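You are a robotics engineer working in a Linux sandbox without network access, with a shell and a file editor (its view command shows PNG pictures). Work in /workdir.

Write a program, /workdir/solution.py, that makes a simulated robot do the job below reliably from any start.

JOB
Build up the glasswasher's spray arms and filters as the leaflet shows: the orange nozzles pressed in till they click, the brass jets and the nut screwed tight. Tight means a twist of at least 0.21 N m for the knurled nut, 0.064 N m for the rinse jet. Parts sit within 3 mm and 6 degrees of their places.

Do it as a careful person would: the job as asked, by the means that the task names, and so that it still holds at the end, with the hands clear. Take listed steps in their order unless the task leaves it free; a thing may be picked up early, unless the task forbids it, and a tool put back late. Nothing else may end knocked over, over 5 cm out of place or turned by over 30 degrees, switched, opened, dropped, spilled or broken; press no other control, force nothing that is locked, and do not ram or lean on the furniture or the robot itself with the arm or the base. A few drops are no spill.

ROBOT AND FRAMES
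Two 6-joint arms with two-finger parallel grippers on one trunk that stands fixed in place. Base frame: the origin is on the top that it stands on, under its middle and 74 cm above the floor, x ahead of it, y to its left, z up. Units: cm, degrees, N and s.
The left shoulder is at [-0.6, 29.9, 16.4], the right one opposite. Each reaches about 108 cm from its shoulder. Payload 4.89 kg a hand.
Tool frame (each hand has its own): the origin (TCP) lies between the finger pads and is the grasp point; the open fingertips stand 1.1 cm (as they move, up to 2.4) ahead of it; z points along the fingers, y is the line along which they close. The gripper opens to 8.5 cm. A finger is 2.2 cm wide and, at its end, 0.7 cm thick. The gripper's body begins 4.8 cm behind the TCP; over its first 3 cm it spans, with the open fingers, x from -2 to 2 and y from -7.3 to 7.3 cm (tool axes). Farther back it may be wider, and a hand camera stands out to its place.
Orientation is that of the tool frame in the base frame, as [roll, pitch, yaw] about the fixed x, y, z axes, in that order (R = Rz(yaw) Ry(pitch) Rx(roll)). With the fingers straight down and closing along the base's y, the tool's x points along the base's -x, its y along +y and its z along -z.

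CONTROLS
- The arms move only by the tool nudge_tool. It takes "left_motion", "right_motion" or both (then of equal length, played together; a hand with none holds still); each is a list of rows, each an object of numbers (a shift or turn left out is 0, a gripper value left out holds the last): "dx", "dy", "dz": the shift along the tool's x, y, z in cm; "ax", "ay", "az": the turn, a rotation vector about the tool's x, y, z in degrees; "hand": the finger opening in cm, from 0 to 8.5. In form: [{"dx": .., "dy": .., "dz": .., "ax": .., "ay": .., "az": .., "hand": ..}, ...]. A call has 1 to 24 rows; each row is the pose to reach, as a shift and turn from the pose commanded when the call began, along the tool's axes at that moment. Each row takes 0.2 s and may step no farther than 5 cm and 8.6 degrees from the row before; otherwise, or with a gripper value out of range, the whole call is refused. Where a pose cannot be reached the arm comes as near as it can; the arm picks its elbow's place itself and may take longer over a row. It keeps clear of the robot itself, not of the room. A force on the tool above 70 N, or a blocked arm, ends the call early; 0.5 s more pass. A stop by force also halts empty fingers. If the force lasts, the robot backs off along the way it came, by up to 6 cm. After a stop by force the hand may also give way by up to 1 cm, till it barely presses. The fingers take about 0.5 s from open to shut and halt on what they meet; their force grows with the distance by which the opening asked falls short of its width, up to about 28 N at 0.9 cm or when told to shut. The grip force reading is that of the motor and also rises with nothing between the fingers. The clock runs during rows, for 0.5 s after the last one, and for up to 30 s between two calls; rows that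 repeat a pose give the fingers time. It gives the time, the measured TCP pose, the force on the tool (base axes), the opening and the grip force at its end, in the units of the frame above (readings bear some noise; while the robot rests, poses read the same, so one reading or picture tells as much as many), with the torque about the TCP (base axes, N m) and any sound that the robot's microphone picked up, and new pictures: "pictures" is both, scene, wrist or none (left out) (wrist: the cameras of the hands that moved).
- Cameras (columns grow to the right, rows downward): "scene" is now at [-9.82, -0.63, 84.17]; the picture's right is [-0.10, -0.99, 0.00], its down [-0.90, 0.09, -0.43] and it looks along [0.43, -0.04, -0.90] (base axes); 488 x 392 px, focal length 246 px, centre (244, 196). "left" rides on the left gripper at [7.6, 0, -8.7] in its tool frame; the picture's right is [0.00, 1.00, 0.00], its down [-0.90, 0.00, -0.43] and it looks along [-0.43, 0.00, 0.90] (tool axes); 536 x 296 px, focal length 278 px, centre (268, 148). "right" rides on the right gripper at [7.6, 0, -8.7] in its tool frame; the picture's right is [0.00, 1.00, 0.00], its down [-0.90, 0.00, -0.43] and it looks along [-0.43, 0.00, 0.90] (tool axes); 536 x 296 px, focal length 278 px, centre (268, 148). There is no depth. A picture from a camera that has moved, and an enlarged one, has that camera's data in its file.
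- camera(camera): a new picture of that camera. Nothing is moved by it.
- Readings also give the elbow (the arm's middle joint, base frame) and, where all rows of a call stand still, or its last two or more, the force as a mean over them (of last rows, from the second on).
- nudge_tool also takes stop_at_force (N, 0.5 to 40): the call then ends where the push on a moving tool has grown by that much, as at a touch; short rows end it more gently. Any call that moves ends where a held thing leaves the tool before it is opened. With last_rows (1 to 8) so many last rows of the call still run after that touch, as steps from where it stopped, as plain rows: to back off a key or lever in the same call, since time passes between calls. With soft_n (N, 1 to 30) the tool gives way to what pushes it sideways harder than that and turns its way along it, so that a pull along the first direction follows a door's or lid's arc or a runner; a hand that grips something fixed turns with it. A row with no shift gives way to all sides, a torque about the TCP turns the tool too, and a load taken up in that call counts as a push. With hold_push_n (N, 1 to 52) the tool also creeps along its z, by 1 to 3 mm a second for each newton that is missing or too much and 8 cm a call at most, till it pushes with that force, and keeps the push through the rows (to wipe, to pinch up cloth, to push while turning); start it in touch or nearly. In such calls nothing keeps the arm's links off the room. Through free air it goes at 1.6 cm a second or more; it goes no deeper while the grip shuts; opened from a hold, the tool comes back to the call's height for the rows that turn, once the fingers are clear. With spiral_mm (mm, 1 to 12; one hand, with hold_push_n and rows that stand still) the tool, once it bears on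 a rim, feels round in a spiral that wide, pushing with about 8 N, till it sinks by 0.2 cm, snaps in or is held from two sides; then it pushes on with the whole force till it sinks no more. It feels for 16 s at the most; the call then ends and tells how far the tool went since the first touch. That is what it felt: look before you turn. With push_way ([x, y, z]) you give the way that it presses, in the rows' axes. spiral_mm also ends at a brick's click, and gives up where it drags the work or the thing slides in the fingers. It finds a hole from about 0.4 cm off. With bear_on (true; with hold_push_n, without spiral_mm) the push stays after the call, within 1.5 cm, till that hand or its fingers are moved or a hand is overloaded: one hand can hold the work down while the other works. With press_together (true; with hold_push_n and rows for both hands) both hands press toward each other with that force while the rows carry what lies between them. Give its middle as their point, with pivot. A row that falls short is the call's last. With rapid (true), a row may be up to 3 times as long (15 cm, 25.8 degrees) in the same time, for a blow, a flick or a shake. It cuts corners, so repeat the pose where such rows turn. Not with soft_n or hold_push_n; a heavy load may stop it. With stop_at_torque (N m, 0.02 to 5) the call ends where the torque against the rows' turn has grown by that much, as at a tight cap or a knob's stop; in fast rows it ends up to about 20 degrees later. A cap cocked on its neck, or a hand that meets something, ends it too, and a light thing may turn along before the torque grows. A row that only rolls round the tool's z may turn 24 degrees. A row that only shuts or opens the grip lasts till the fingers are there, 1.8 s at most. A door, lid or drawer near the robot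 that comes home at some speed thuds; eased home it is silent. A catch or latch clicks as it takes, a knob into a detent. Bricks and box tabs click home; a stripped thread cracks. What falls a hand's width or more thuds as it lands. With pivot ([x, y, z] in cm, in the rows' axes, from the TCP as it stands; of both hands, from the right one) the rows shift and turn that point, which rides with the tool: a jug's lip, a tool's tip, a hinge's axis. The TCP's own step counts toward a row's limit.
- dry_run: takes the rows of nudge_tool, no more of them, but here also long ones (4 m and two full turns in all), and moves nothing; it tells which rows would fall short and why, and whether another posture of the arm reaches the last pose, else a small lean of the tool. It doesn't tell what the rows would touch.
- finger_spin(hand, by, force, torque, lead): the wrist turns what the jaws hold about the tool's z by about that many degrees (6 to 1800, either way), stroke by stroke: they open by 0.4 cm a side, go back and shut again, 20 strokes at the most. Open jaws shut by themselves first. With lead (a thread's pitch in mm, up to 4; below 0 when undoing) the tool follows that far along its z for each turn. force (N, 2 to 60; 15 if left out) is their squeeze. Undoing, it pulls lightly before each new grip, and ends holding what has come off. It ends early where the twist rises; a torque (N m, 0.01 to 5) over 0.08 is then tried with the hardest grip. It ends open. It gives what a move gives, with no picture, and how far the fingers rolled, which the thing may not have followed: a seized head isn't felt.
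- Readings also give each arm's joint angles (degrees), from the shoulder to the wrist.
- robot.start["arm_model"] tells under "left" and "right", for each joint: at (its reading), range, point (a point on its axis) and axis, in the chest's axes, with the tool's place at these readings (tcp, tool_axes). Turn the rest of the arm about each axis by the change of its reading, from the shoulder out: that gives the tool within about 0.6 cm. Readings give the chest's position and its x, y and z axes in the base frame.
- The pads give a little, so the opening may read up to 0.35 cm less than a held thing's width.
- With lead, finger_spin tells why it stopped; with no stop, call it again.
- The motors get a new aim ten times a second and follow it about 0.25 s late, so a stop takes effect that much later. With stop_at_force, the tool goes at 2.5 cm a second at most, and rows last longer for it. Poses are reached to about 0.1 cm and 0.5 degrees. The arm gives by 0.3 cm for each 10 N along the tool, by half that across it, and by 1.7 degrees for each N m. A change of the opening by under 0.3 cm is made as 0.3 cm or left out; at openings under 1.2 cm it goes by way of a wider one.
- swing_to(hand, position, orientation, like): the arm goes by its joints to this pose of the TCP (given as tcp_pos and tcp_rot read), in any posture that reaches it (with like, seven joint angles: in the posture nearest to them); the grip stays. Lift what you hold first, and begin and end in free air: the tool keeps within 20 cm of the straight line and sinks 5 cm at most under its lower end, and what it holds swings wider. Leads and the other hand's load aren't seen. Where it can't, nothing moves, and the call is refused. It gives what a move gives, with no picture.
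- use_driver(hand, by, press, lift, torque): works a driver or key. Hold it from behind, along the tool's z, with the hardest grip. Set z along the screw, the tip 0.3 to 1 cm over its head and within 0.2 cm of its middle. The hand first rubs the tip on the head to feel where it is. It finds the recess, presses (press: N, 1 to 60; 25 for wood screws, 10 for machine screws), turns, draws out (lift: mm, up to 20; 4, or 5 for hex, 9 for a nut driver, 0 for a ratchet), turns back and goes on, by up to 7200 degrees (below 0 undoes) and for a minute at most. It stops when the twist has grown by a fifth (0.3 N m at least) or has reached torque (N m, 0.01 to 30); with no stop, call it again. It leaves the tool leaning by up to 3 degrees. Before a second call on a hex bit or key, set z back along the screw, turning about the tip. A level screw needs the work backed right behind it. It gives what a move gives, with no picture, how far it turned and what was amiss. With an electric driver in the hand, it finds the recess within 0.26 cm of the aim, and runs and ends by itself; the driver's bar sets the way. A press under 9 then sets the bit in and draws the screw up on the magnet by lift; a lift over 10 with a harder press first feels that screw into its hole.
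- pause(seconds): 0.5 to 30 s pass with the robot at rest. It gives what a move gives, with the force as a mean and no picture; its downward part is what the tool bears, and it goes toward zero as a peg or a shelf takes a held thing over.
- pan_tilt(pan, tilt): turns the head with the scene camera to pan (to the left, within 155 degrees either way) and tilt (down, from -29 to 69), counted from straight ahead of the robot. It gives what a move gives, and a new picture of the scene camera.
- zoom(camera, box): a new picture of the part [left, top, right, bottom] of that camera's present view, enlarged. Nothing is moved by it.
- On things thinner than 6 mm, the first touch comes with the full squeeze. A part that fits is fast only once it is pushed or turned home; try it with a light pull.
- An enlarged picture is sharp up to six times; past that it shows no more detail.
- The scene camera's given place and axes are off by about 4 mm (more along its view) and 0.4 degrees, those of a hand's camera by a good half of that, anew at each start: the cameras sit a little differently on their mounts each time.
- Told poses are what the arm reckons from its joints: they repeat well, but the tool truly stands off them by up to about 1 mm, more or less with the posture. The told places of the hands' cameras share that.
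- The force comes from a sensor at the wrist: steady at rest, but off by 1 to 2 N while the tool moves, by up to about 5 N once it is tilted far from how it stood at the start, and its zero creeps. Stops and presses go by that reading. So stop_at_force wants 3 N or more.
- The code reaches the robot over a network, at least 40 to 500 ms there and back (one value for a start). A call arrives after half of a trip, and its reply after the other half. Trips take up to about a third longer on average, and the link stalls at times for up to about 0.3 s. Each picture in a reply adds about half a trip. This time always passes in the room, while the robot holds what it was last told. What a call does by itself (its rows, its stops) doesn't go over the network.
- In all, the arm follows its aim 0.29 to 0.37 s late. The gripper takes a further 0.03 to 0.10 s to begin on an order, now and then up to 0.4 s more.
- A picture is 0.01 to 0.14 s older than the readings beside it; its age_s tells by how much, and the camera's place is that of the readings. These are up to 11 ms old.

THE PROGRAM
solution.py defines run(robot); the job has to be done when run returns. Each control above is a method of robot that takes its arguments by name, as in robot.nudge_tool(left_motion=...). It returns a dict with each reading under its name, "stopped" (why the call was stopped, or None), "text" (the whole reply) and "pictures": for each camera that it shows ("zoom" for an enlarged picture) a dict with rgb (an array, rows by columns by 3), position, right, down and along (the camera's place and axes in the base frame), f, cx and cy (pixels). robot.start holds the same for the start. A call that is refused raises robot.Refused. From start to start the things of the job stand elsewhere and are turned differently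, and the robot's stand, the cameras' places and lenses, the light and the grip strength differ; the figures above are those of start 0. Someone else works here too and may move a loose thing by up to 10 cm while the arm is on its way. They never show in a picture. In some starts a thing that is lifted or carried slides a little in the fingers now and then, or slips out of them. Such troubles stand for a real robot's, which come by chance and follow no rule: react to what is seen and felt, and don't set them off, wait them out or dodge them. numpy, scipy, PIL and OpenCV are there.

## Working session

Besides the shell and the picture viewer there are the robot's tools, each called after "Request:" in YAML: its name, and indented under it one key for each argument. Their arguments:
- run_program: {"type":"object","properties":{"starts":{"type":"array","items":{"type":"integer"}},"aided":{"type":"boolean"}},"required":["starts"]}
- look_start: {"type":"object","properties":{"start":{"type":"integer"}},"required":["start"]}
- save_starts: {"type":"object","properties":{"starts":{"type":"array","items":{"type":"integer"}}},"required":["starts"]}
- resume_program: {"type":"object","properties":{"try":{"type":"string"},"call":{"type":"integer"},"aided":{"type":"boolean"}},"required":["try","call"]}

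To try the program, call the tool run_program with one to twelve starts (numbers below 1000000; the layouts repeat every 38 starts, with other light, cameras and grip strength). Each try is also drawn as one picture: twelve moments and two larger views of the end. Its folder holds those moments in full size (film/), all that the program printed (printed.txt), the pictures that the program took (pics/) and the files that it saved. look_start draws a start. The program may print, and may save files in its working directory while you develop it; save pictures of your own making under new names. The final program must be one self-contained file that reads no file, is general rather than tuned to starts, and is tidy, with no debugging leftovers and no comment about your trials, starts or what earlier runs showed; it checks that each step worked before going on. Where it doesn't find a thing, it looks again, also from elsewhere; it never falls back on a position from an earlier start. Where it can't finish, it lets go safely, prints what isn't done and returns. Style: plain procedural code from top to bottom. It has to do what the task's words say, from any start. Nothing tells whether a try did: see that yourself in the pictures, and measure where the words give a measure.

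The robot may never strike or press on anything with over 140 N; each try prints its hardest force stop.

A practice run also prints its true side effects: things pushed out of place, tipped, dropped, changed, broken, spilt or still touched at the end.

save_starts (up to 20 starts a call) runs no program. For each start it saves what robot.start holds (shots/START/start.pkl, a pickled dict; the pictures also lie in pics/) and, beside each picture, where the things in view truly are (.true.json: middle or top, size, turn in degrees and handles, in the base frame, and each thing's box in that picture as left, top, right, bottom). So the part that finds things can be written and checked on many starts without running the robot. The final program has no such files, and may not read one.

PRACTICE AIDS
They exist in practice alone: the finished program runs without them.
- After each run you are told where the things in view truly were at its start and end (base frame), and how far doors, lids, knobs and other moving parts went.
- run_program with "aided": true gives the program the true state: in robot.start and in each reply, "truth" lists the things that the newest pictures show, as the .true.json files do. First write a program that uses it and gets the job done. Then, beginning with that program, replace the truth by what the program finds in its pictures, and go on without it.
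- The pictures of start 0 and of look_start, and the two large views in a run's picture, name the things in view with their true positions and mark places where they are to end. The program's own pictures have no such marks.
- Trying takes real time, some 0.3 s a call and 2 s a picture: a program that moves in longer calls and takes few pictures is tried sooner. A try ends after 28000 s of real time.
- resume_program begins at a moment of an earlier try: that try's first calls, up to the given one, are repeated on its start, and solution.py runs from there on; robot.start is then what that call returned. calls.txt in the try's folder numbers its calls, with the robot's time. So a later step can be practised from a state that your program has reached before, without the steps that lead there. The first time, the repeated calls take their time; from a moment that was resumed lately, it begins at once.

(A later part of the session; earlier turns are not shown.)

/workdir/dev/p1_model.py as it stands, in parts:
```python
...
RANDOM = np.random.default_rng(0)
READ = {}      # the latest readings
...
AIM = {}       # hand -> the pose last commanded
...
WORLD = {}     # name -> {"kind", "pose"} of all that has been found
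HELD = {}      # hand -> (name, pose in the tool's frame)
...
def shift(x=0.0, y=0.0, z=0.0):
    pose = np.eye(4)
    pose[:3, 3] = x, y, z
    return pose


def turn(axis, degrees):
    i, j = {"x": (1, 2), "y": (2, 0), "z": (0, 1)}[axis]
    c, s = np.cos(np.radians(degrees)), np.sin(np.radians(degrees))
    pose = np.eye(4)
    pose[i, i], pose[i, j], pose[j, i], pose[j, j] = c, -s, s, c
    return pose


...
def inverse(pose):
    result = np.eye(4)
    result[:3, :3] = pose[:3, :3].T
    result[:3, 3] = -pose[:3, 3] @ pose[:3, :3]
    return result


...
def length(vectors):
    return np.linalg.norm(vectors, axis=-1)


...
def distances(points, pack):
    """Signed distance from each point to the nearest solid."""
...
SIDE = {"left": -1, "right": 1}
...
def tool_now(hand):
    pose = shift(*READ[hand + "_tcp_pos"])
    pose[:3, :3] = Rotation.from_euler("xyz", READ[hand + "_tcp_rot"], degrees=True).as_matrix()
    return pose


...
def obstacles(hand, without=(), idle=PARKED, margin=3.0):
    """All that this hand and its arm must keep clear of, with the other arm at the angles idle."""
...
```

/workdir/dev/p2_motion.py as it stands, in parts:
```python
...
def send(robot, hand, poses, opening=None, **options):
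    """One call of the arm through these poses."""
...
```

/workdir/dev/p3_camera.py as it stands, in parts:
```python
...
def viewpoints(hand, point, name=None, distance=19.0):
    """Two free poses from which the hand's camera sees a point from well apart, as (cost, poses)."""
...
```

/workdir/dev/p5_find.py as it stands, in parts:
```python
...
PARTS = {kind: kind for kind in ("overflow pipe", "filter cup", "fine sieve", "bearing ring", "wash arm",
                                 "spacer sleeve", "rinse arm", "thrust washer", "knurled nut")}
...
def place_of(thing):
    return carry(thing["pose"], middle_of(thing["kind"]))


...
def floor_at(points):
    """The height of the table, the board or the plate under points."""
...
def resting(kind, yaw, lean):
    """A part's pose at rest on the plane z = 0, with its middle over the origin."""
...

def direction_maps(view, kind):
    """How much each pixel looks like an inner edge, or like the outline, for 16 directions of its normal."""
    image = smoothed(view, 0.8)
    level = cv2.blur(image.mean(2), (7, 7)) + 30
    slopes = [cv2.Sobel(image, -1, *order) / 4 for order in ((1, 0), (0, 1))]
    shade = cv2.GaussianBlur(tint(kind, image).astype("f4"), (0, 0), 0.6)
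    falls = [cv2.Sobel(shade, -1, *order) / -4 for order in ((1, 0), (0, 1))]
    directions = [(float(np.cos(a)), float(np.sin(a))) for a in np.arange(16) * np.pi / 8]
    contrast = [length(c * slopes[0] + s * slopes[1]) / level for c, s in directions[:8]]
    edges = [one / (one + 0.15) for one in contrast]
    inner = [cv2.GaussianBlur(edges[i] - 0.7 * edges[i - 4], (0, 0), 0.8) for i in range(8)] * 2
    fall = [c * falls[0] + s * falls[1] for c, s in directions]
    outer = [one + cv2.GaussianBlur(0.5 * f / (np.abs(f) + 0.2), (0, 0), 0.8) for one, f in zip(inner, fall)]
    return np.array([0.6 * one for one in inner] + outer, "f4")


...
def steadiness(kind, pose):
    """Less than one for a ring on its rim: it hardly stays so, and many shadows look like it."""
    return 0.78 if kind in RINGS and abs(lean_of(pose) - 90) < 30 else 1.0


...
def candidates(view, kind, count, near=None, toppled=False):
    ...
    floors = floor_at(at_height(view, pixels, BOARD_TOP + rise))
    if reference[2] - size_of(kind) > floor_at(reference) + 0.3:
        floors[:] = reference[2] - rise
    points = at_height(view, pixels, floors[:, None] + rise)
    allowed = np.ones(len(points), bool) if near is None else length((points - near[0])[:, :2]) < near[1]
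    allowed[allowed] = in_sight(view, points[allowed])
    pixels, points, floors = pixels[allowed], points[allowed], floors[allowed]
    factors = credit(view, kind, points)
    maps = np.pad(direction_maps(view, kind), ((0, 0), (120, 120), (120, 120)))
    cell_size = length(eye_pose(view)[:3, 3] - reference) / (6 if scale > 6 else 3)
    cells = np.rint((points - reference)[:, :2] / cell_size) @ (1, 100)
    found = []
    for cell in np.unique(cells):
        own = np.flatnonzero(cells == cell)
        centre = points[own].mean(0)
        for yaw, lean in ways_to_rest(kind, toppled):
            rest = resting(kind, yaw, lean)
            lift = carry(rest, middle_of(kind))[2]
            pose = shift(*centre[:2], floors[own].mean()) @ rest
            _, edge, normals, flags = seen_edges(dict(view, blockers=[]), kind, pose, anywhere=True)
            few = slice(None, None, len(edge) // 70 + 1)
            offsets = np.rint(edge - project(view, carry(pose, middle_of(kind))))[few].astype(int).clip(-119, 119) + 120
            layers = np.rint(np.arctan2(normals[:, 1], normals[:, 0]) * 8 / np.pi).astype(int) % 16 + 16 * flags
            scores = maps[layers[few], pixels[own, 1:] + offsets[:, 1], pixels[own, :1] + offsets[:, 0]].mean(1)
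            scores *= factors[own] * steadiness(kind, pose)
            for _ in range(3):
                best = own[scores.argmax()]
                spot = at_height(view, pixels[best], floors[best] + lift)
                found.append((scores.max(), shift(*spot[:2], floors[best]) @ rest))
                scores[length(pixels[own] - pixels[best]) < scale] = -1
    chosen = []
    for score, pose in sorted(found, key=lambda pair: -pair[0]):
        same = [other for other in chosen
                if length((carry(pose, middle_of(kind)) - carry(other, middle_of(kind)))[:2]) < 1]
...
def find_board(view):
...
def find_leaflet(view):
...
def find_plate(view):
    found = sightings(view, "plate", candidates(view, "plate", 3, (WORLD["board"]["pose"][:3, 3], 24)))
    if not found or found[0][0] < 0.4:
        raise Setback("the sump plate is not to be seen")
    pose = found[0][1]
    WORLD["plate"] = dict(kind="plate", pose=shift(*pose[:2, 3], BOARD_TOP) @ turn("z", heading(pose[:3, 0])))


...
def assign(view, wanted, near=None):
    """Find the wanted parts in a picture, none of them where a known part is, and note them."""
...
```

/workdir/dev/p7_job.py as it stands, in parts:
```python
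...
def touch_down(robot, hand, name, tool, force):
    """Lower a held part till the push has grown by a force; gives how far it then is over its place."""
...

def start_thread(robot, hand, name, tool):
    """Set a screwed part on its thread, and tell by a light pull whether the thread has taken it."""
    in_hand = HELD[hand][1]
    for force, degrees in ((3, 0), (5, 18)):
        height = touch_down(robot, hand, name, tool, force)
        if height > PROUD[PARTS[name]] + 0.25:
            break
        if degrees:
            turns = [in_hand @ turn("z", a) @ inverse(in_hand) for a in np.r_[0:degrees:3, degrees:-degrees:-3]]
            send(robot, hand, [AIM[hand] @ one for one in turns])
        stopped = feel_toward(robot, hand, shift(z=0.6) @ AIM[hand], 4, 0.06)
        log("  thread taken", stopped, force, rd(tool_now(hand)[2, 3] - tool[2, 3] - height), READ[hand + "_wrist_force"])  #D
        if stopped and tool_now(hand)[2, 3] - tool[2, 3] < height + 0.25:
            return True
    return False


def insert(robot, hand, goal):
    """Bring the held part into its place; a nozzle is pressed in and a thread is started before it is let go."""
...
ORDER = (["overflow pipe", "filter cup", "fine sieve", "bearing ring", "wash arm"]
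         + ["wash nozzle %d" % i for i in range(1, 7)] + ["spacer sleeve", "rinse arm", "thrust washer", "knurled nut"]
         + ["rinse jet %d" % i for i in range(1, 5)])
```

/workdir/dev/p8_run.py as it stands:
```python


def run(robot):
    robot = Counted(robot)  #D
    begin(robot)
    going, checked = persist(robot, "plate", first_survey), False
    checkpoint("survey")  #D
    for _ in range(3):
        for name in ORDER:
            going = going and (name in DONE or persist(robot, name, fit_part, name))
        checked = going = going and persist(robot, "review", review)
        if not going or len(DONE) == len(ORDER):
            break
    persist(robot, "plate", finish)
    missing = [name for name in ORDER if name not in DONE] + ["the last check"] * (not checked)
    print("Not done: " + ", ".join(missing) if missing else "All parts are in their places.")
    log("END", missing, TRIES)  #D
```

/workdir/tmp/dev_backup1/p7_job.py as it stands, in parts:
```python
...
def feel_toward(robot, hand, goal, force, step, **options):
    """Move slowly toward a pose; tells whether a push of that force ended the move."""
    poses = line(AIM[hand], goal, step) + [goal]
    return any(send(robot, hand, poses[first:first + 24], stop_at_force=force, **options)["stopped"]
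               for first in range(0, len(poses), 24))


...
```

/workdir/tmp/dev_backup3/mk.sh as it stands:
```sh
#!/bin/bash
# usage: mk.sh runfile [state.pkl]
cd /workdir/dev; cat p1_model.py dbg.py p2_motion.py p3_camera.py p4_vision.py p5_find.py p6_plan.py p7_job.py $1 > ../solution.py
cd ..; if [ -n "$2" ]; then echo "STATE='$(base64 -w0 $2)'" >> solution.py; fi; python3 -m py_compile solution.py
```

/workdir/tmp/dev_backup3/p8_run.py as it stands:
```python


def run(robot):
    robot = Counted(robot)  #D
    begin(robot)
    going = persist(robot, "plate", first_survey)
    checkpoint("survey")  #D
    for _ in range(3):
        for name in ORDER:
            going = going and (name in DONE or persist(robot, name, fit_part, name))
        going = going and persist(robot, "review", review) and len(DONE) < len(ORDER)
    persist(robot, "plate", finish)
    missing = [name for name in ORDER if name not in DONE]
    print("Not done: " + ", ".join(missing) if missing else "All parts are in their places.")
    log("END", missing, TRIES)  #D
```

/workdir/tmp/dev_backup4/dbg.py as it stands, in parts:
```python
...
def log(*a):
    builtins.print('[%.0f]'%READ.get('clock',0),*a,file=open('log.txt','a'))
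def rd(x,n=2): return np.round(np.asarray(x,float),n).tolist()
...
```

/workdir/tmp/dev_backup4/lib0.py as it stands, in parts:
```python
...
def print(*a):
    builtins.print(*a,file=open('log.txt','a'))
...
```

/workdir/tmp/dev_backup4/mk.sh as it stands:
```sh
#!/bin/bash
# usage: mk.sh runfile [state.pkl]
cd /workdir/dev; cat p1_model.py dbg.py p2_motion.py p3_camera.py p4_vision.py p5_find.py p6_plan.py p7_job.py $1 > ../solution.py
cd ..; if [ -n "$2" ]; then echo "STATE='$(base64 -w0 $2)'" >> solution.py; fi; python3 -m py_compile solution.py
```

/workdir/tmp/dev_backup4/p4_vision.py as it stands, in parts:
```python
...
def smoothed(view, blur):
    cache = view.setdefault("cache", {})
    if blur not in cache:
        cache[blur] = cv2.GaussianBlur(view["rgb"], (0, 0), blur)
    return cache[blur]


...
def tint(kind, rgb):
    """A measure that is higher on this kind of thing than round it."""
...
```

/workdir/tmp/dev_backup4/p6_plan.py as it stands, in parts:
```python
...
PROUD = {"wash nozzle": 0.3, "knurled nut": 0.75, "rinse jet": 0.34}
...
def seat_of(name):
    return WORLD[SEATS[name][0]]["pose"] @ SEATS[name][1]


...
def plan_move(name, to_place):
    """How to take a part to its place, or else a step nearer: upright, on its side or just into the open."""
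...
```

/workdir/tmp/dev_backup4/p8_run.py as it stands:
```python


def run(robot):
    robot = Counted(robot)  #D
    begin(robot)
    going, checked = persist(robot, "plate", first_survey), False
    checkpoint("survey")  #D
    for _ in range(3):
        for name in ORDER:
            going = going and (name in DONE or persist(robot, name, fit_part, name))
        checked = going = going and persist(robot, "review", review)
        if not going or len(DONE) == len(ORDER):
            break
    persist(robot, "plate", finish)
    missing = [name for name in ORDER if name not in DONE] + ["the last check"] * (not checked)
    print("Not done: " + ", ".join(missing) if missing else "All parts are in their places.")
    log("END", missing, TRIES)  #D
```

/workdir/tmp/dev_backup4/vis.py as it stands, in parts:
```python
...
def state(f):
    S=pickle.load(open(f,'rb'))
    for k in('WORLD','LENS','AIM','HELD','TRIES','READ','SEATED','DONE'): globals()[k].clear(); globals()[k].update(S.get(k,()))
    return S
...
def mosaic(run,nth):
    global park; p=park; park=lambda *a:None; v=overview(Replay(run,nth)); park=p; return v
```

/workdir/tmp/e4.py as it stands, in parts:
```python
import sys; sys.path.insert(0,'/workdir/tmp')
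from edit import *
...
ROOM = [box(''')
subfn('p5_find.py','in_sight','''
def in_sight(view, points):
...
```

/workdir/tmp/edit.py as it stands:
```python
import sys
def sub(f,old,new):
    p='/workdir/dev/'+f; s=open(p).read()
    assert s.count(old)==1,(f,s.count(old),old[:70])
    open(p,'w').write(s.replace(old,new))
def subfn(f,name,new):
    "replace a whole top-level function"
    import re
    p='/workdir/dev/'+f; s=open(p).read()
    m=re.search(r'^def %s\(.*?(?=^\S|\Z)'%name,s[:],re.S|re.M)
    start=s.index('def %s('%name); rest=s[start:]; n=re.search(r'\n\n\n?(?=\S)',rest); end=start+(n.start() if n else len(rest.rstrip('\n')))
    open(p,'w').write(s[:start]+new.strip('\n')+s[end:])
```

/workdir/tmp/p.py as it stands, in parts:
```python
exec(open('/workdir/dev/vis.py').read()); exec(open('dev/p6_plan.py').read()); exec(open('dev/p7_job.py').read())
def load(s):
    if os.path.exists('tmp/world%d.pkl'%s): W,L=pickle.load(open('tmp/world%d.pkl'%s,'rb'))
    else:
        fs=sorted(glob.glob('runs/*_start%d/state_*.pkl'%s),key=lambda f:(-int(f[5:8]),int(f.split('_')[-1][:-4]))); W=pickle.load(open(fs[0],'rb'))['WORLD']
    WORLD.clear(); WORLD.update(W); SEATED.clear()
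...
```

```bash
cd /workdir; cat > tmp/e5.py <<'E'
import sys; sys.path.insert(0,'/workdir/tmp')
from edit import *
subfn('p7_job.py','start_thread','''
def start_thread(robot, hand, name, tool):
    """Set a screwed part on its thread, if need be with a turn back and forth; a light pull tells whether it took."""
    in_hand = HELD[hand][1]
    for wiggle in ((), (0, 6, 12, 18, 12, 6, 0, -6, -12, -18, -18)):
        height = touch_down(robot, hand, name, tool, 3)
        if height > PROUD[PARTS[name]] + 0.25:
            break
        if wiggle:
            send(robot, hand, [shift(z=-0.13) @ AIM[hand] @ in_hand @ turn("z", a) @ inverse(in_hand) for a in wiggle])
            log("  wiggled", rd(tool_now(hand)[2, 3] - tool[2, 3]), READ[hand + "_wrist_force"])  #D
        stopped = feel_toward(robot, hand, shift(z=0.6) @ AIM[hand], 4, 0.06)
        log("  thread taken", stopped, len(wiggle), rd(tool_now(hand)[2, 3] - tool[2, 3] - height), READ[hand + "_wrist_force"])  #D
        if stopped and tool_now(hand)[2, 3] - tool[2, 3] < height + 0.25:
            return True
    return False
''')
E
python3 tmp/e5.py
cat > tmp/r.py <<'E'
import sys; args=sys.argv[1:]; sys.argv=sys.argv[:1]
exec(open('tmp/p.py').read())
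load(int(args[0])); n=args[1]; kind=PARTS[n]
for m in PARTS:
    if m!=n and m in WORLD: WORLD[m]['pose']=seat_of(m)
READ.update(left_gripper_width=3,right_gripper_width=3)
for x in eval(args[2]):
    row=''
    for y in eval(args[3]):
        WORLD[n]['pose']=shift(x,y,floor_at((x,y,0)))@resting(kind,RANDOM.uniform(0,360),90 if kind in('wash nozzle','rinse jet') else 0)
        p=place_of(WORLD[n])
        if distances(p[None],obstacles('left',[n],margin=0))[0]<1.5 or distances(p[None],obstacles('right',[n],margin=0))[0]<1.5: row+='   -----  '; continue
        v=min(viewpoints(h,p,n,19)[0] for h in SIDE); m=plan_move(n,True)
        row+=' %4.1f/%-4s'%(v,'%s%.0f'%(m['hand'][0],m['cost']) if m else 'X')
    print('%4d'%x,row,flush=True)
E
(timeout 560 python3 tmp/r.py 14 'wash nozzle 6' '(-8,-2,4)' 'range(40,-45,-8)' > tmp/1.txt &  timeout 560 python3 tmp/r.py 14 'wash nozzle 6' '(10,50,56,62)' 'range(40,-45,-8)' > tmp/2.txt; wait); cat tmp/1.txt tmp/2.txt
```

```text
  -8    -----     -----     -----     -----     -----     -----     -----     -----     -----     -----     -----  
  -2    -----     -----     -----     -----     -----     -----     -----     -----     -----     -----     -----  
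   4    -----     -----     -----     -----     -----     -----     -----     -----     -----     -----     -----  
  10    -----     -----     -----     -----     -----     -----     -----     -----     -----     -----     -----  
  50    -----     -----     -----     -----     -----     -----     -----     -----     -----     -----     -----  
  56    -----     -----     -----     -----     -----     -----     -----     -----     -----     -----     -----  
  62    -----     -----     -----     -----     -----     -----     -----     -----     -----     -----     -----  
```

```bash
cd /workdir; sed -i 's/\[0\]<1.5/[0]<0.7/g' tmp/r.py
(timeout 560 python3 tmp/r.py 14 'wash nozzle 6' '(-8,-2,4)' 'range(40,-45,-8)' > tmp/1.txt &  timeout 560 python3 tmp/r.py 14 'wash nozzle 6' '(10,50,56,62)' 'range(40,-45,-8)' > tmp/2.txt; wait); cat tmp/1.txt tmp/2.txt
```

```text
  -8   6.5/l6    3.9/l10   0.9/l5    0.8/l4    2.9/r5    5.2/l4    2.9/r5    0.8/r4    0.9/r5    4.4/r11   7.8/r9  
  -2    -----    5.3/X     2.8/l6    0.8/r6    2.9/r6     -----    2.9/r6    0.8/r5    2.8/r6    6.7/X      -----  
   4    -----    6.5/X     3.7/l7    0.8/r5    1.8/r5     -----    1.8/l5    0.8/r5    3.7/r6    6.7/X      -----  
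  10    -----    5.3/r10   3.5/l4    0.8/r2    0.8/r2    2.1/l4    0.8/l3    0.8/l6    3.5/l6    5.3/l11    -----  
  50   3.1/r4    0.8/l5     -----     -----     -----     -----     -----     -----    0.8/r4    0.8/r2    0.9/r4  
  56   4.3/X     4.0/l4     -----     -----     -----     -----     -----     -----    0.8/r3    0.8/r2    3.0/r3  
  62  99.0/X    10.5/X      -----     -----     -----     -----     -----     -----    5.0/r5    3.6/r4    5.0/r4  
```

```bash
cd /workdir; dev/mk.sh p8_run.py
```

```text
(no output)
```

Request:
run_program:
  starts: [14,12,38,41,45,49,54,56]
  aided: true

```text
start 14: the program ran to its end; ended at 2718 s after 1080 calls; force stops 0; side effects: none; picture: runs/035_start14/film.png
truly, at the start (base frame, cm): sump plate middle [33.3, 6.0, 8.9], turned -90.0 degrees; filter cup middle [32.6, -27.5, 3.1], turned 42.0 degrees; fine sieve middle [34.0, -16.3, 3.3], turned -85.0 degrees; overflow pipe middle [39.5, -11.8, 5.7], turned -90.0 degrees; bearing ring middle [29.0, -37.2, 0.5], turned 93.0 degrees; wash arm middle [30.5, 26.5, 2.4], turned 0.0 degrees; spacer sleeve middle [38.0, -34.6, 1.1], turned 138.0 degrees; rinse arm middle [30.5, 34.0, 2.2], turned 0.0 degrees; thrust washer middle [47.0, -23.1, 0.5], turned -160.0 degrees; knurled nut middle [15.1, -22.9, 1.2], turned -163.0 degrees; spray arm leaflet middle [56.0, 3.7, 13.3], turned -89.0 degrees; blue parts board middle [30.5, 6.0, 1.4], turned -90.0 degrees
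truly, at the end (base frame, cm): sump plate middle [33.3, 6.0, 8.9], turned -90.0 degrees; filter cup middle [28.1, 15.5, 4.9], turned 72.0 degrees; fine sieve middle [28.2, 15.5, 5.5], turned -39.0 degrees; overflow pipe middle [26.7, -5.5, 7.5], turned -89.0 degrees; bearing ring middle [33.3, 6.0, 7.1], turned 152.0 degrees; wash arm middle [33.3, 6.0, 8.8], turned -90.0 degrees; spacer sleeve middle [33.3, 6.1, 11.1], turned 167.0 degrees; rinse arm middle [33.3, 6.0, 13.2], turned 0.0 degrees; thrust washer middle [33.2, 6.0, 14.6], turned -116.0 degrees; knurled nut middle [33.3, 6.0, 16.1], turned -94.0 degrees; wash nozzle middle [33.3, 13.6, 9.5], turned 29.0 degrees; wash nozzle middle [33.3, 1.5, 9.5], turned -70.0 degrees; wash nozzle middle [33.3, -1.6, 9.5], turned -74.0 degrees; wash nozzle middle [33.3, -4.7, 9.5], turned 14.0 degrees; wash nozzle middle [33.3, 10.5, 9.5], turned -115.0 degrees; wash nozzle middle [33.3, 16.7, 9.4], turned 117.0 degrees
knurled nut: the knurled nut is not where it was
rinse jet 3: the rinse jet slipped from the fingers
rinse jet 3: the rinse jet slipped from the fingers
All parts are in their places.

start 12: the program ran to its end; ended at 2486 s after 925 calls; force stops 0; side effects: none; picture: runs/035_start12/film.png
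truly, at the start (base frame, cm): sump plate middle [33.3, 1.0, 8.9], turned -90.0 degrees; filter cup middle [30.4, -38.8, 1.9], turned -80.0 degrees; fine sieve middle [31.5, -26.5, 3.3], turned 41.0 degrees; overflow pipe middle [40.2, -19.3, 5.7], turned -176.0 degrees; bearing ring middle [50.3, -37.8, 0.5], turned -110.0 degrees; wash arm middle [30.5, 21.5, 2.4], turned 0.0 degrees; rinse arm middle [35.5, 32.0, 2.2], turned -22.0 degrees; thrust washer middle [50.0, -29.8, 0.5], turned -51.0 degrees; knurled nut middle [16.8, -24.0, 2.2], turned 173.0 degrees; spray arm leaflet middle [56.0, -0.8, 13.3], turned -90.0 degrees; blue parts board middle [30.5, 1.0, 1.4], turned -90.0 degrees
truly, at the end (base frame, cm): sump plate middle [33.2, 1.1, 8.9], turned -90.0 degrees; filter cup middle [28.1, 10.6, 4.9], turned -50.0 degrees; fine sieve middle [28.1, 10.6, 5.5], turned 101.0 degrees; overflow pipe middle [26.6, -10.4, 7.5], turned -160.0 degrees; bearing ring middle [33.3, 1.1, 7.1], turned -125.0 degrees; wash arm middle [33.2, 1.1, 8.8], turned -90.0 degrees; spacer sleeve middle [33.2, 1.1, 11.1], turned 155.0 degrees; rinse arm middle [33.2, 1.1, 13.2], turned -1.0 degrees; thrust washer middle [33.2, 1.1, 14.6], turned -23.0 degrees; knurled nut middle [33.2, 1.1, 16.1], turned 89.0 degrees; wash nozzle middle [33.2, -3.4, 9.6], turned -56.0 degrees; wash nozzle middle [33.2, -6.5, 9.5], turned 27.0 degrees; wash nozzle middle [33.3, 8.7, 9.5], turned -110.0 degrees; wash nozzle middle [33.3, 11.8, 9.4], turned 51.0 degrees; wash nozzle middle [33.3, 5.6, 9.5], turned 33.0 degrees; rinse jet middle [22.7, 1.3, 14.0], turned 18.0 degrees
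wash nozzle 1: the wash nozzle has moved
All parts are in their places.

start 38: the program ran to its end; ended at 2939 s after 969 calls; force stops 0; side effects: none; picture: runs/035_start38/film.png
truly, at the start (base frame, cm): sump plate middle [30.9, 2.5, 8.9], turned -90.0 degrees; overflow pipe middle [41.7, -17.8, 5.7], turned -95.0 degrees; bearing ring middle [27.7, -29.2, 1.7], turned -12.0 degrees; wash arm middle [27.6, 20.1, 2.4], turned 179.0 degrees; spacer sleeve middle [37.0, -37.4, 1.1], turned -79.0 degrees; rinse arm middle [40.1, 31.5, 2.2], turned 5.0 degrees; thrust washer middle [53.2, -29.4, 0.5], turned 111.0 degrees; knurled nut middle [16.9, -18.7, 2.2], turned 53.0 degrees; spray arm leaflet middle [56.4, 1.0, 13.3], turned -90.0 degrees; blue parts board middle [30.5, 1.0, 1.4], turned -90.0 degrees
truly, at the end (base frame, cm): sump plate middle [30.9, 2.6, 8.9], turned -90.0 degrees; filter cup middle [25.7, 12.1, 4.9], turned -93.0 degrees; fine sieve middle [25.7, 12.1, 5.5], turned 19.0 degrees; overflow pipe middle [24.2, -8.9, 7.5], turned -64.0 degrees; bearing ring middle [30.8, 2.6, 7.1], turned 32.0 degrees; wash arm middle [30.9, 2.6, 8.8], turned 90.0 degrees; spacer sleeve middle [30.8, 2.6, 11.1], turned -32.0 degrees; rinse arm middle [30.9, 2.6, 13.2], turned 0.0 degrees; thrust washer middle [30.8, 2.5, 14.6], turned 155.0 degrees; knurled nut middle [30.9, 2.6, 16.1], turned -29.0 degrees; wash nozzle middle [30.9, 13.3, 9.5], turned -65.0 degrees; wash nozzle middle [30.9, -5.0, 9.5], turned 41.0 degrees; wash nozzle middle [30.9, -1.9, 9.5], turned -49.0 degrees; wash nozzle middle [30.9, -8.1, 9.4], turned 50.0 degrees; wash nozzle middle [30.9, 7.1, 9.5], turned -132.0 degrees; wash nozzle middle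 [30.9, 10.2, 9.5], turned -9.0 degrees
All parts are in their places.

start 41: the program did not end by itself; ended at 118 s after 53 calls; force stops 0; side effects: none; picture: runs/035_start41/film.png
truly, at the start (base frame, cm): sump plate middle [33.3, 1.0, 8.9], turned -90.0 degrees; filter cup middle [39.6, -36.8, 2.5], turned 121.0 degrees; fine sieve middle [39.5, -22.5, 3.3], turned -90.0 degrees; overflow pipe middle [39.5, -16.8, 5.7], turned -90.0 degrees; bearing ring middle [26.0, -31.6, 1.7], turned 53.0 degrees; wash arm middle [30.5, 21.5, 2.4], turned 0.0 degrees; spacer sleeve middle [49.4, -24.4, 1.1], turned -36.0 degrees; rinse arm middle [31.3, 31.8, 2.2], turned 155.0 degrees; thrust washer middle [37.0, -30.0, 1.7], turned 9.0 degrees; spray arm leaflet middle [56.4, 1.0, 13.3], turned -90.0 degrees; blue parts board middle [30.5, 1.0, 1.4], turned -90.0 degrees
truly, at the end (base frame, cm): sump plate middle [33.3, 1.0, 8.9], turned -90.0 degrees; filter cup middle [39.6, -36.8, 2.5], turned 121.0 degrees; fine sieve middle [39.5, -22.5, 3.3], turned -90.0 degrees; overflow pipe middle [39.5, -16.8, 5.7], turned -90.0 degrees; bearing ring middle [26.0, -31.6, 1.7], turned 53.0 degrees; wash arm middle [30.5, 21.5, 2.4], turned 0.0 degrees; spacer sleeve middle [49.4, -24.4, 1.1], turned -36.0 degrees; rinse arm middle [31.3, 31.8, 2.2], turned 155.0 degrees; thrust washer middle [37.0, -30.0, 1.7], turned 9.0 degrees; knurled nut middle [19.2, -32.8, 2.2], turned 129.0 degrees; wash nozzle middle [19.9, 5.4, 2.0], turned 127.0 degrees; wash nozzle middle [14.8, 7.4, 0.8], turned 167.0 degrees; wash nozzle middle [10.7, 15.2, 0.8], turned -120.0 degrees; wash nozzle middle [10.7, 0.7, 0.8], turned -33.0 degrees; wash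 nozzle middle [14.3, -25.6, 0.8], turned 70.0 degrees; wash nozzle middle [14.9, 11.0, 0.8], turned 38.0 degrees

start 45: the program ran to its end; ended at 2853 s after 991 calls; force stops 0; side effects: none; picture: runs/035_start45/film.png
truly, at the start (base frame, cm): sump plate middle [33.3, -4.0, 8.9], turned -90.0 degrees; filter cup middle [34.2, -38.6, 3.1], turned -175.0 degrees; fine sieve middle [46.9, -33.1, 2.1], turned -6.0 degrees; overflow pipe middle [39.5, -21.8, 5.7], turned -90.0 degrees; bearing ring middle [32.5, -24.8, 1.7], turned 56.0 degrees; wash arm middle [30.5, 16.5, 2.4], turned 0.0 degrees; spacer sleeve middle [38.2, -44.8, 1.1], turned 177.0 degrees; rinse arm middle [30.5, 24.0, 2.2], turned 0.0 degrees; thrust washer middle [56.7, -40.9, 0.5], turned -3.0 degrees; knurled nut middle [15.3, -21.4, 1.2], turned 50.0 degrees; spray arm leaflet middle [56.4, -1.4, 13.3], turned -89.0 degrees; blue parts board middle [30.5, -4.0, 1.4], turned -90.0 degrees
truly, at the end (base frame, cm): sump plate middle [33.2, -4.0, 8.9], turned -90.0 degrees; filter cup middle [28.1, 5.5, 4.9], turned -160.0 degrees; fine sieve middle [28.1, 5.5, 5.5], turned 83.0 degrees; overflow pipe middle [26.6, -15.5, 7.5], turned -75.0 degrees; bearing ring middle [33.2, -4.0, 7.1], turned 71.0 degrees; wash arm middle [33.2, -4.0, 8.8], turned -91.0 degrees; spacer sleeve middle [33.3, -3.9, 11.1], turned -167.0 degrees; rinse arm middle [33.2, -4.0, 13.2], turned 0.0 degrees; thrust washer middle [33.2, -4.0, 14.6], turned 58.0 degrees; knurled nut middle [33.2, -4.0, 16.1], turned -77.0 degrees; wash nozzle middle [33.2, -11.6, 9.5], turned -29.0 degrees; wash nozzle middle [33.3, 3.6, 9.4], turned 69.0 degrees; wash nozzle middle [33.4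, 6.7, 9.5], turned -43.0 degrees; wash nozzle middle [33.3, 0.5, 9.5], turned -28.0 degrees; wash nozzle middle [33.2, -8.5, 9.5], turned 49.0 degrees; rinse jet middle [22.7, -3.9, 14.0], turned 7.0 degrees
All parts are in their places.

start 49: the program ran to its end; ended at 2767 s after 1042 calls; force stops 0; side effects: none; picture: runs/035_start49/film.png
truly, at the start (base frame, cm): sump plate middle [33.3, 1.0, 8.9], turned -90.0 degrees; filter cup middle [33.4, -39.5, 1.9], turned 75.0 degrees; fine sieve middle [46.6, -32.9, 2.1], turned -19.0 degrees; overflow pipe middle [39.5, -19.5, 5.7], turned -33.0 degrees; wash arm middle [30.5, 21.5, 2.4], turned 0.0 degrees; spacer sleeve middle [40.1, -33.8, 2.3], turned -115.0 degrees; rinse arm middle [30.5, 29.0, 2.2], turned 0.0 degrees; thrust washer middle [39.7, -27.5, 1.7], turned -115.0 degrees; knurled nut middle [25.0, -28.4, 2.2], turned -156.0 degrees; spray arm leaflet middle [56.3, 4.1, 13.3], turned -89.0 degrees; blue parts board middle [30.5, 1.0, 1.4], turned -90.0 degrees
truly, at the end (base frame, cm): sump plate middle [33.3, 1.1, 8.9], turned -90.0 degrees; filter cup middle [28.1, 10.6, 4.9], turned 105.0 degrees; fine sieve middle [28.1, 10.6, 5.5], turned 71.0 degrees; overflow pipe middle [26.7, -10.4, 7.5], turned -17.0 degrees; bearing ring middle [33.3, 1.0, 7.1], turned 149.0 degrees; wash arm middle [33.3, 1.0, 8.8], turned -90.0 degrees; spacer sleeve middle [33.3, 1.1, 11.1], turned -101.0 degrees; rinse arm middle [33.2, 1.1, 13.2], turned -1.0 degrees; thrust washer middle [33.2, 1.0, 14.6], turned -72.0 degrees; knurled nut middle [33.3, 1.1, 16.1], turned 131.0 degrees; wash nozzle middle [33.3, 5.5, 9.4], turned -5.0 degrees; wash nozzle middle [33.4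, 8.6, 9.4], turned -177.0 degrees; wash nozzle middle [33.3, -3.5, 9.5], turned -163.0 degrees; wash nozzle middle [33.4, 11.7, 9.4], turned -19.0 degrees; wash nozzle middle [33.2, -6.6, 9.5], turned -114.0 degrees; rinse jet middle [43.7, 0.8, 14.0], turned 81.0 degrees
All parts are in their places.

start 54: the program ran to its end; ended at 2837 s after 1167 calls; force stops 0; side effects: none; picture: runs/035_start54/film.png
truly, at the start (base frame, cm): sump plate middle [33.3, 1.0, 8.9], turned -90.0 degrees; filter cup middle [31.6, -40.0, 1.9], turned -153.0 degrees; fine sieve middle [36.7, -27.9, 3.3], turned -178.0 degrees; overflow pipe middle [39.5, -16.8, 5.7], turned -90.0 degrees; bearing ring middle [46.9, -39.4, 0.5], turned -43.0 degrees; wash arm middle [30.5, 21.5, 2.4], turned 0.0 degrees; spacer sleeve middle [32.8, -16.9, 2.3], turned 113.0 degrees; rinse arm middle [26.5, 29.0, 2.2], turned -2.0 degrees; thrust washer middle [47.3, -30.9, 0.5], turned 127.0 degrees; knurled nut middle [14.0, -25.8, 1.0], turned -20.0 degrees; wash nozzle middle [9.9, 16.5, 0.8], turned 111.0 degrees; wash nozzle middle [17.2, 16.1, 2.0], turned 70.0 degrees; wash nozzle middle [11.1, -16.2, 0.8], turned 91.0 degrees; spray arm leaflet middle [56.3, 0.2, 13.3], turned -90.0 degrees; blue parts board middle [30.5, 1.0, 1.4], turned -90.0 degrees
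truly, at the end (base frame, cm): sump plate middle [33.2, 1.1, 8.9], turned -90.0 degrees; filter cup middle [28.1, 10.5, 4.9], turned -16.0 degrees; fine sieve middle [28.1, 10.5, 5.5], turned -119.0 degrees; overflow pipe middle [26.7, -10.5, 7.5], turned -75.0 degrees; bearing ring middle [33.3, 1.1, 7.1], turned -29.0 degrees; wash arm middle [33.3, 1.1, 8.8], turned -91.0 degrees; spacer sleeve middle [33.2, 1.1, 11.1], turned 145.0 degrees; rinse arm middle [33.2, 1.1, 13.2], turned 1.0 degrees; thrust washer middle [33.2, 1.1, 14.6], turned 173.0 degrees; knurled nut middle [33.2, 1.1, 16.1], turned 57.0 degrees; wash nozzle middle [33.3, 8.6, 9.5], turned -111.0 degrees; wash nozzle middle [33.2, -6.5, 9.4], turned 3.0 degrees; wash nozzle middle [33.3, 5.6, 9.4], turned -103.0 degrees; wash nozzle middle [33.4, 11.7, 9.4], turned 28.0 degrees; wash nozzle middle [33.2, -3.4, 9.4], turned -155.0 degrees; rinse jet middle [22.7, 1.0, 14.0], turned -102.0 degrees
filter cup: the filter cup has moved
wash nozzle 5: the wash nozzle slipped from the fingers
knurled nut: the knurled nut slipped from the fingers
rinse jet 1: the rinse jet slipped from the fingers
All parts are in their places.

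start 56: the program ran to its end; ended at 2328 s after 923 calls; force stops 0; side effects: none; picture: runs/035_start56/film.png
truly, at the start (base frame, cm): sump plate middle [33.3, 1.0, 8.9], turned -90.0 degrees; fine sieve middle [24.2, -37.2, 2.6], turned -44.0 degrees; overflow pipe middle [39.5, -16.8, 5.7], turned -90.0 degrees; bearing ring middle [33.2, -21.6, 1.7], turned 108.0 degrees; wash arm middle [30.5, 21.5, 2.4], turned 0.0 degrees; spacer sleeve middle [39.9, -39.7, 1.1], turned 82.0 degrees; rinse arm middle [40.9, 26.4, 2.2], turned -178.0 degrees; thrust washer middle [34.2, -38.3, 0.5], turned -116.0 degrees; knurled nut middle [15.3, -24.0, 1.2], turned -141.0 degrees; spray arm leaflet middle [56.4, 1.0, 13.3], turned -90.0 degrees; blue parts board middle [30.5, 1.0, 1.4], turned -90.0 degrees
truly, at the end (base frame, cm): sump plate middle [33.2, 1.1, 8.9], turned -90.0 degrees; filter cup middle [28.1, 10.6, 4.9], turned -154.0 degrees; fine sieve middle [28.2, 10.5, 5.5], turned 74.0 degrees; overflow pipe middle [26.6, -10.4, 7.5], turned -76.0 degrees; bearing ring middle [33.3, 1.0, 7.1], turned 137.0 degrees; wash arm middle [33.2, 1.1, 8.8], turned -90.0 degrees; spacer sleeve middle [33.2, 1.0, 11.1], turned 98.0 degrees; rinse arm middle [33.2, 1.1, 13.2], turned -180.0 degrees; thrust washer middle [33.2, 1.1, 14.6], turned -89.0 degrees; knurled nut middle [33.2, 1.1, 16.1], turned -149.0 degrees; wash nozzle middle [33.2, -6.5, 9.5], turned -20.0 degrees; wash nozzle middle [33.3, 8.7, 9.4], turned -109.0 degrees; wash nozzle middle [33.2, -3.4, 9.5], turned -4.0 degrees; wash nozzle middle [33.3, 5.6, 9.5], turned -19.0 degrees; wash nozzle middle [33.3, 11.7, 9.4], turned -5.0 degrees; rinse jet middle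 [22.7, 1.0, 14.0], turned 98.0 degrees
All parts are in their places.
```

```bash
cd /workdir; cat runs/035_start41/printed.txt; cat runs/035_start41/log.txt | cut -c1-300; tail -8 runs/035_start41/calls.txt | cut -c1-300; ls runs/035_start41; grep -hE "SETBACK|END" runs/035_*/log.txt | cut -c1-200; grep -h -A1 wiggled runs/035_*/log.txt; grep -c "thread taken True 0" runs/035_*/log.txt
```

```text
46 106.5 s nudge_tool
47 106.9 s zoom
48 109.6 s nudge_tool
49 110.0 s zoom
50 113.3 s nudge_tool
51 113.7 s zoom
52 117.1 s nudge_tool
53 117.5 s zoom
calls.txt
film
film.png
pics
printed.txt
solution.py
[434] SETBACK wash nozzle 1 the wash nozzle has moved
[2486] END [] {'wash nozzle 1': 1}
[1564] SETBACK knurled nut the knurled nut is not where it was
[2132] SETBACK rinse jet 3 the rinse jet slipped from the fingers
[2228] SETBACK rinse jet 3 the rinse jet slipped from the fingers
[2718] END [] {'knurled nut': 1, 'rinse jet 3': 2}
[2939] END [] {}
[2853] END [] {}
[2767] END [] {}
[192] SETBACK filter cup the filter cup has moved
[1215] SETBACK wash nozzle 5 the wash nozzle slipped from the fingers
[1722] SETBACK knurled nut the knurled nut slipped from the fingers
[2010] SETBACK rinse jet 1 the rinse jet slipped from the fingers
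[2836] END [] {'filter cup': 1, 'wash nozzle 5': 1, 'knurled nut': 1, 'rinse jet 1': 1}
[2328] END [] {}
[1835]   wiggled 0.23 [-0.1, -1.2, 2.9]
[1837]   thread taken True 11 -0.03 [0.3, 0.8, -0.5]
--
[2540]   wiggled 0.31 [-1.8, 0.8, 0.4]
[2542]   thread taken True 11 -0.02 [-1.6, 0.5, -0.7]
--
[1795]   wiggled 0.75 [1.4, -3.3, 1.9]
[1797]   thread taken True 11 -0.04 [1.0, -0.9, 0.0]
runs/035_start12/log.txt:4
runs/035_start14/log.txt:5
runs/035_start38/log.txt:4
runs/035_start45/log.txt:5
runs/035_start49/log.txt:5
runs/035_start54/log.txt:4
runs/035_start56/log.txt:5cat: runs/035_start41/log.txt: No such file or directory
```

```bash
cd /workdir; free -m; nproc; dmesg 2>/dev/null | tail -15; cat /sys/fs/cgroup/memory.max /sys/fs/cgroup/memory.events 2>/dev/null; ls -la runs/035_start41 ; ls runs/035_start41/pics | tail -5; grep -E "^5[0-9] " runs/035_start38/calls.txt; head -3 runs/035_start38/log.txt
```

```text
               total        used        free      shared  buff/cache   available
Mem:            3984         378        3432          13         412        3606
Swap:              0           0           0
2
total 1360
drwxr-xr-x  4 agent agent    4096 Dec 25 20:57 .
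drwxr-xr-x 92 agent agent    4096 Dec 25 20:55 ..
-rw-r--r--  1 agent agent     953 Jan  1  1970 calls.txt
drwxr-xr-x  2 agent agent    4096 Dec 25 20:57 film
-rw-r--r--  1 agent agent 1266253 Jan  1  1970 film.png
drwxr-xr-x  2 agent agent    4096 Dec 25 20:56 pics
-rw-r--r--  1 agent agent       0 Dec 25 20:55 printed.txt
-rw-r--r--  1 agent agent  102164 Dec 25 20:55 solution.py
063_zoom.png
065_zoom.json
065_zoom.png
068_zoom.json
068_zoom.png
50 118.2 s nudge_tool
51 118.7 s zoom
52 122.2 s nudge_tool
53 122.7 s zoom
54 156.2 s nudge_tool
55 159.3 s nudge_tool
56 159.8 s zoom
57 164.3 s nudge_tool
58 164.8 s zoom
59 168.1 s nudge_tool
[122] == CHECKPOINT 53 survey
[164] located overflow pipe [41.74, -17.85, 5.69] 0.0 0.94
[164] PLAN overflow pipe right final lean 0.0 slant 0.0 0.0 spare 1.2 cost 0.09
```

```bash
cd /workdir; cat > tmp/mem.py <<'E'
__name__='x'; exec(open('tmp/h.py').read())
import resource
def rss(t): print(t,resource.getrusage(resource.RUSAGE_SELF).ru_maxrss//1024,'MB','%.1fs'%time.process_time(),flush=True)
rss('start')
run=sys.argv[1]
S=state(sorted(glob.glob('runs/%s/state_*.pkl'%run),key=lambda f:int(f.split('_')[-1][:-4]))[0]); W=dict(WORLD)
v=mosaic(run,0); rss('mosaic'); print(v['rgb'].shape)
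for n in PARTS: WORLD.pop(n,None)
find_board(v); rss('board'); find_leaflet(v); rss('leaflet'); find_plate(v); rss('plate')
c=candidates
def candidates(*a,**k):
    r=c(*a,**k); rss(a[1]); return r
assign(v,list(PARTS)); rss('assign')
print([(n,rd(length(place_of(WORLD[n])-place_of(W[n])))) for n in ORDER if n.count(' ')==1])
E
python3 tmp/mem.py 035_start38
```

```text
start 96 MB 0.5s
mosaic 276 MB 1.3s
(954, 1596, 3)
board 276 MB 1.4s
leaflet 276 MB 2.4s
plate 363 MB 6.3s
bearing ring 660 MB 9.1s
filter cup 660 MB 10.9s
fine sieve 660 MB 11.9s
knurled nut 660 MB 13.5s
overflow pipe 664 MB 15.7s
rinse arm 664 MB 17.8s
rinse jet 1088 MB 19.4s
spacer sleeve 1088 MB 21.3s
thrust washer 1088 MB 22.2s
wash arm 1088 MB 24.7s
wash nozzle 1088 MB 26.4s
assign 1088 MB 26.9s
[('overflow pipe', 0.05), ('filter cup', 0.02), ('fine sieve', 0.02), ('bearing ring', 0.03), ('wash arm', 0.03), ('spacer sleeve', 0.03), ('rinse arm', 0.01), ('thrust washer', 0.06), ('knurled nut', 0.01)]
```

```bash
cd /workdir; cat > tmp/e6.py <<'E'
import sys; sys.path.insert(0,'/workdir/tmp')
from edit import *
subfn('p5_find.py','direction_maps','''
def direction_maps(view, kind, border):
    """How much each pixel looks like an inner edge, or like the outline, for 16 directions of its normal."""
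    image = smoothed(view, 0.8)
    level = cv2.blur(image.mean(2), (7, 7)) + 30
    shade = cv2.GaussianBlur(tint(kind, image).astype("f4"), (0, 0), 0.6)
    slopes, rises = ([cv2.Sobel(one, -1, *order) / 4 for order in ((1, 0), (0, 1))] for one in (image, shade))
    maps = np.zeros((32, *np.add(level.shape, 2 * border)), "f2")
    inside = maps[:, border:-border, border:-border]
    for i in range(8):
        c, s = float(np.cos(i * np.pi / 8)), float(np.sin(i * np.pi / 8))
        across, along = (length(a * slopes[0] + b * slopes[1]) / level for a, b in ((c, s), (-s, c)))
        inner = cv2.GaussianBlur(across / (across + 0.15) - 0.7 * along / (along + 0.15), (0, 0), 0.8)
        rise = c * rises[0] + s * rises[1]
        rise = cv2.GaussianBlur(0.5 * rise / (np.abs(rise) + 0.2), (0, 0), 0.8)
        inside[i] = inside[i + 8] = 0.6 * inner
        inside[i + 16], inside[i + 24] = inner - rise, inner + rise
    return maps
''')
sub('p5_find.py','''    maps = np.pad(direction_maps(view, kind), ((0, 0), (120, 120), (120, 120)))
''','''    maps = direction_maps(view, kind, 120)
''')
sub('p5_find.py','''            scores = maps[layers[few], pixels[own, 1:] + offsets[:, 1], pixels[own, :1] + offsets[:, 0]].mean(1)
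            scores *= factors[own] * steadiness(kind, pose)
''','''            scores = maps[layers[few], pixels[own, 1:] + offsets[:, 1], pixels[own, :1] + offsets[:, 0]]
            scores = scores.mean(1, "f4") * factors[own] * steadiness(kind, pose)
''')
E
python3 tmp/e6.py; python3 tmp/mem.py 035_start38
```

```text
start 96 MB 0.5s
mosaic 276 MB 1.3s
(954, 1596, 3)
board 276 MB 1.4s
leaflet 276 MB 2.4s
plate 295 MB 6.6s
bearing ring 439 MB 9.4s
filter cup 439 MB 11.3s
fine sieve 439 MB 12.2s
knurled nut 439 MB 13.9s
overflow pipe 445 MB 16.1s
rinse arm 445 MB 18.1s
rinse jet 607 MB 19.6s
spacer sleeve 607 MB 21.3s
thrust washer 607 MB 22.2s
wash arm 607 MB 24.4s
wash nozzle 607 MB 26.1s
assign 607 MB 26.5s
[('overflow pipe', 0.05), ('filter cup', 0.02), ('fine sieve', 0.02), ('bearing ring', 0.03), ('wash arm', 0.03), ('spacer sleeve', 0.03), ('rinse arm', 0.01), ('thrust washer', 0.06), ('knurled nut', 0.01)]
```

```bash
cd /workdir; for r in 14 54; do grep -B4 -A4 "slipped" runs/035_start$r/log.txt | grep -v "survey plate" | cut -c1-260; echo; done; grep -B3 -A4 "SETBACK knurled" runs/035_start14/log.txt | cut -c1-260
```

```text
[2111] located rinse jet 3 [21.12, -17.92, 2.14] 0.0 0.83
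[2111] PLAN rinse jet 3 left final lean 0.0 slant 0.0 0.0 spare 1.2 cost 1.83
[2122] again [0.03, -0.05, 0.0, 0.0, 0.0, -0.0] 0.94
[2132]    send left 17 None {} | stopped in row 10 (left hand): the held thing left the tool; the commanded pose is now the ['stopped in row 10 (left hand): the held thing left the tool; the commanded pose is now the measured one']
[2132] SETBACK rinse jet 3 the rinse jet slipped from the fingers
[2140] survey {'rinse jet 3': [21.9, -13.6, 2.1, 0.94], 'rinse jet 4': [12.5, -12.4, 1.0, 0.93]}
[2156] located rinse jet 3 [21.86, -13.51, 2.06] 90.0 0.93
[2156] PLAN rinse jet 3 left [28.29, -25.9, 2.06] lean 90.0 slant 0.0 0.0 spare 1.2 cost 3.16
--
[2203] located rinse jet 3 [28.47, -25.51, 2.06] 90.0 0.89
[2203] PLAN rinse jet 3 right [30.0, -27.0, 1.69] lean 0.0 slant 30.0 60.0 spare 1.2 cost 4.55
[2211] again [-0.0, -0.0, -0.01, -1.07, 0.03, 0.0] 0.92
[2228]    send right 21 None {} | stopped in row 20 (right hand): the held thing left the tool; the commanded pose is now th ['stopped in row 20 (right hand): the held thing left the tool; the commanded pose is now the measured one']
[2228] SETBACK rinse jet 3 the rinse jet slipped from the fingers
[2237] survey {'rinse jet 3': [12.4, -12.4, 1.0, 0.96], 'rinse jet 4': [30.4, -29.2, 2.1, 0.91]}
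[2251] located rinse jet 3 [12.24, -12.13, 0.95] 0.0 0.92
[2251] PLAN rinse jet 3 left final lean 0.0 slant 0.0 0.0 spare 1.2 cost 1.27

[1199] located wash nozzle 5 [19.57, -31.53, 2.36] 0.0 0.95
[1199] PLAN wash nozzle 5 left final lean 0.0 slant 20.0 20.0 spare 1.2 cost 2.6
[1204] again [0.0, 0.04, 0.0, -0.01, 0.0, -0.0] 0.93
[1215]    send left 17 None {} | stopped in row 9 (left hand): the held thing left the tool; the commanded pose is now the  ['stopped in row 9 (left hand): the held thing left the tool; the commanded pose is now the measured one']
[1215] SETBACK wash nozzle 5 the wash nozzle slipped from the fingers
[1223] survey {'spacer sleeve': [32.9, -17.0, 2.3, 0.91], 'rinse arm': [26.5, 29.0, 2.2, 0.92], 'thrust washer': [47.4, -31.1, 0.5, 0.97], 'knurled nut': [14.0, -25.9, 1.0, 0.94], 'wash nozzle 5': [28.7, -25.5, 2.0, 0.93], 'wash nozzle 6': [11.1, -16.3, 0.8, 0
[1248] located wash nozzle 5 [28.61, -25.41, 2.01] 90.0 0.91
[1248] PLAN wash nozzle 5 right [30.0, -30.0, 2.11] lean 0.0 slant 60.0 30.0 spare 1.2 cost 4.5
--
[1706] located knurled nut [14.17, -25.79, 0.95] 0.0 0.91
[1706] PLAN knurled nut left final lean 0.0 slant 0.0 0.0 spare 1.2 cost 2.62
[1710] again [0.05, 0.03, 0.01, 0.01, 0.03, -0.01] 0.92
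[1722]    send left 22 None {} | stopped in row 14 (left hand): the held thing left the tool; the commanded pose is now the ['heard: thud', 'stopped in row 14 (left hand): the held thing left the tool; the commanded pose is now the measured one']
[1722] SETBACK knurled nut the knurled nut slipped from the fingers
[1730] survey {'knurled nut': [22.2, -20.1, 2.2, 0.96], 'rinse jet 1': [14.1, -19.9, 1.0, 0.97], 'rinse jet 2': [15.0, 1.6, 1.0, 0.97], 'rinse jet 3': [12.3, -7.8, 1.0, 0.92], 'rinse jet 4': [12.4, -9.8, 0.9, 0.85]}
[1753] located knurled nut [22.19, -19.87, 2.16] 0.0 0.88
[1753] PLAN knurled nut left final lean 0.0 slant 0.0 0.0 spare 1.2 cost 1.05
--
[1994] located rinse jet 1 [14.26, -19.7, 0.95] 0.0 0.91
[1994] PLAN rinse jet 1 left final lean 0.0 slant 0.0 0.0 spare 1.2 cost 1.37
[1998] again [-0.03, -0.0, 0.01, 0.01, -0.03, 0.0] 0.96
[2010]    send left 22 None {} | stopped in row 18 (left hand): the held thing left the tool; the commanded pose is now the ['heard: thud', 'stopped in row 18 (left hand): the held thing left the tool; the commanded pose is now the measured one']
[2010] SETBACK rinse jet 1 the rinse jet slipped from the fingers
[2019] survey {'rinse jet 1': [12.5, -7.9, 1.1, 0.95], 'rinse jet 2': [15.0, 1.6, 1.0, 0.97], 'rinse jet 3': [20.1, -14.3, 2.2, 0.9], 'rinse jet 4': [12.4, -9.8, 0.9, 0.86]}
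[2034] located rinse jet 1 [12.44, -7.77, 0.95] 0.0 0.92
[2034] PLAN rinse jet 1 left final lean 0.0 slant 0.0 0.0 spare 1.2 cost 1.48

[1554] in place? thrust washer [-0.02, -0.03, -0.03, -1.16, 0.96, 0.0] 0.87
[1554] == CHECKPOINT 683 thrust washer
[1564] located knurled nut [43.79, -6.99, 2.22] 99.92 0.3
[1564] SETBACK knurled nut the knurled nut is not where it was
[1576] survey plate [-0.0, -0.01, 0.0, -0.0, 0.0, 0.13] 0.95
[1576] survey {'knurled nut': [15.0, -23.3, 1.0, 0.63], 'rinse jet 1': [21.8, -10.1, 2.0, 0.94], 'rinse jet 2': [16.6, -17.7, 2.1, 0.92], 'rinse jet 3': [21.5, -18.2, 2.0, 0.94], 'rinse jet 4': [12.2, -12.2, 1.0, 0.92]}
[1590] resync left [0.02, 0.16, 0.2, -0.1, 0.2, -0.2]
[1594] located knurled nut [15.04, -22.95, 1.2] 15.77 0.79
```

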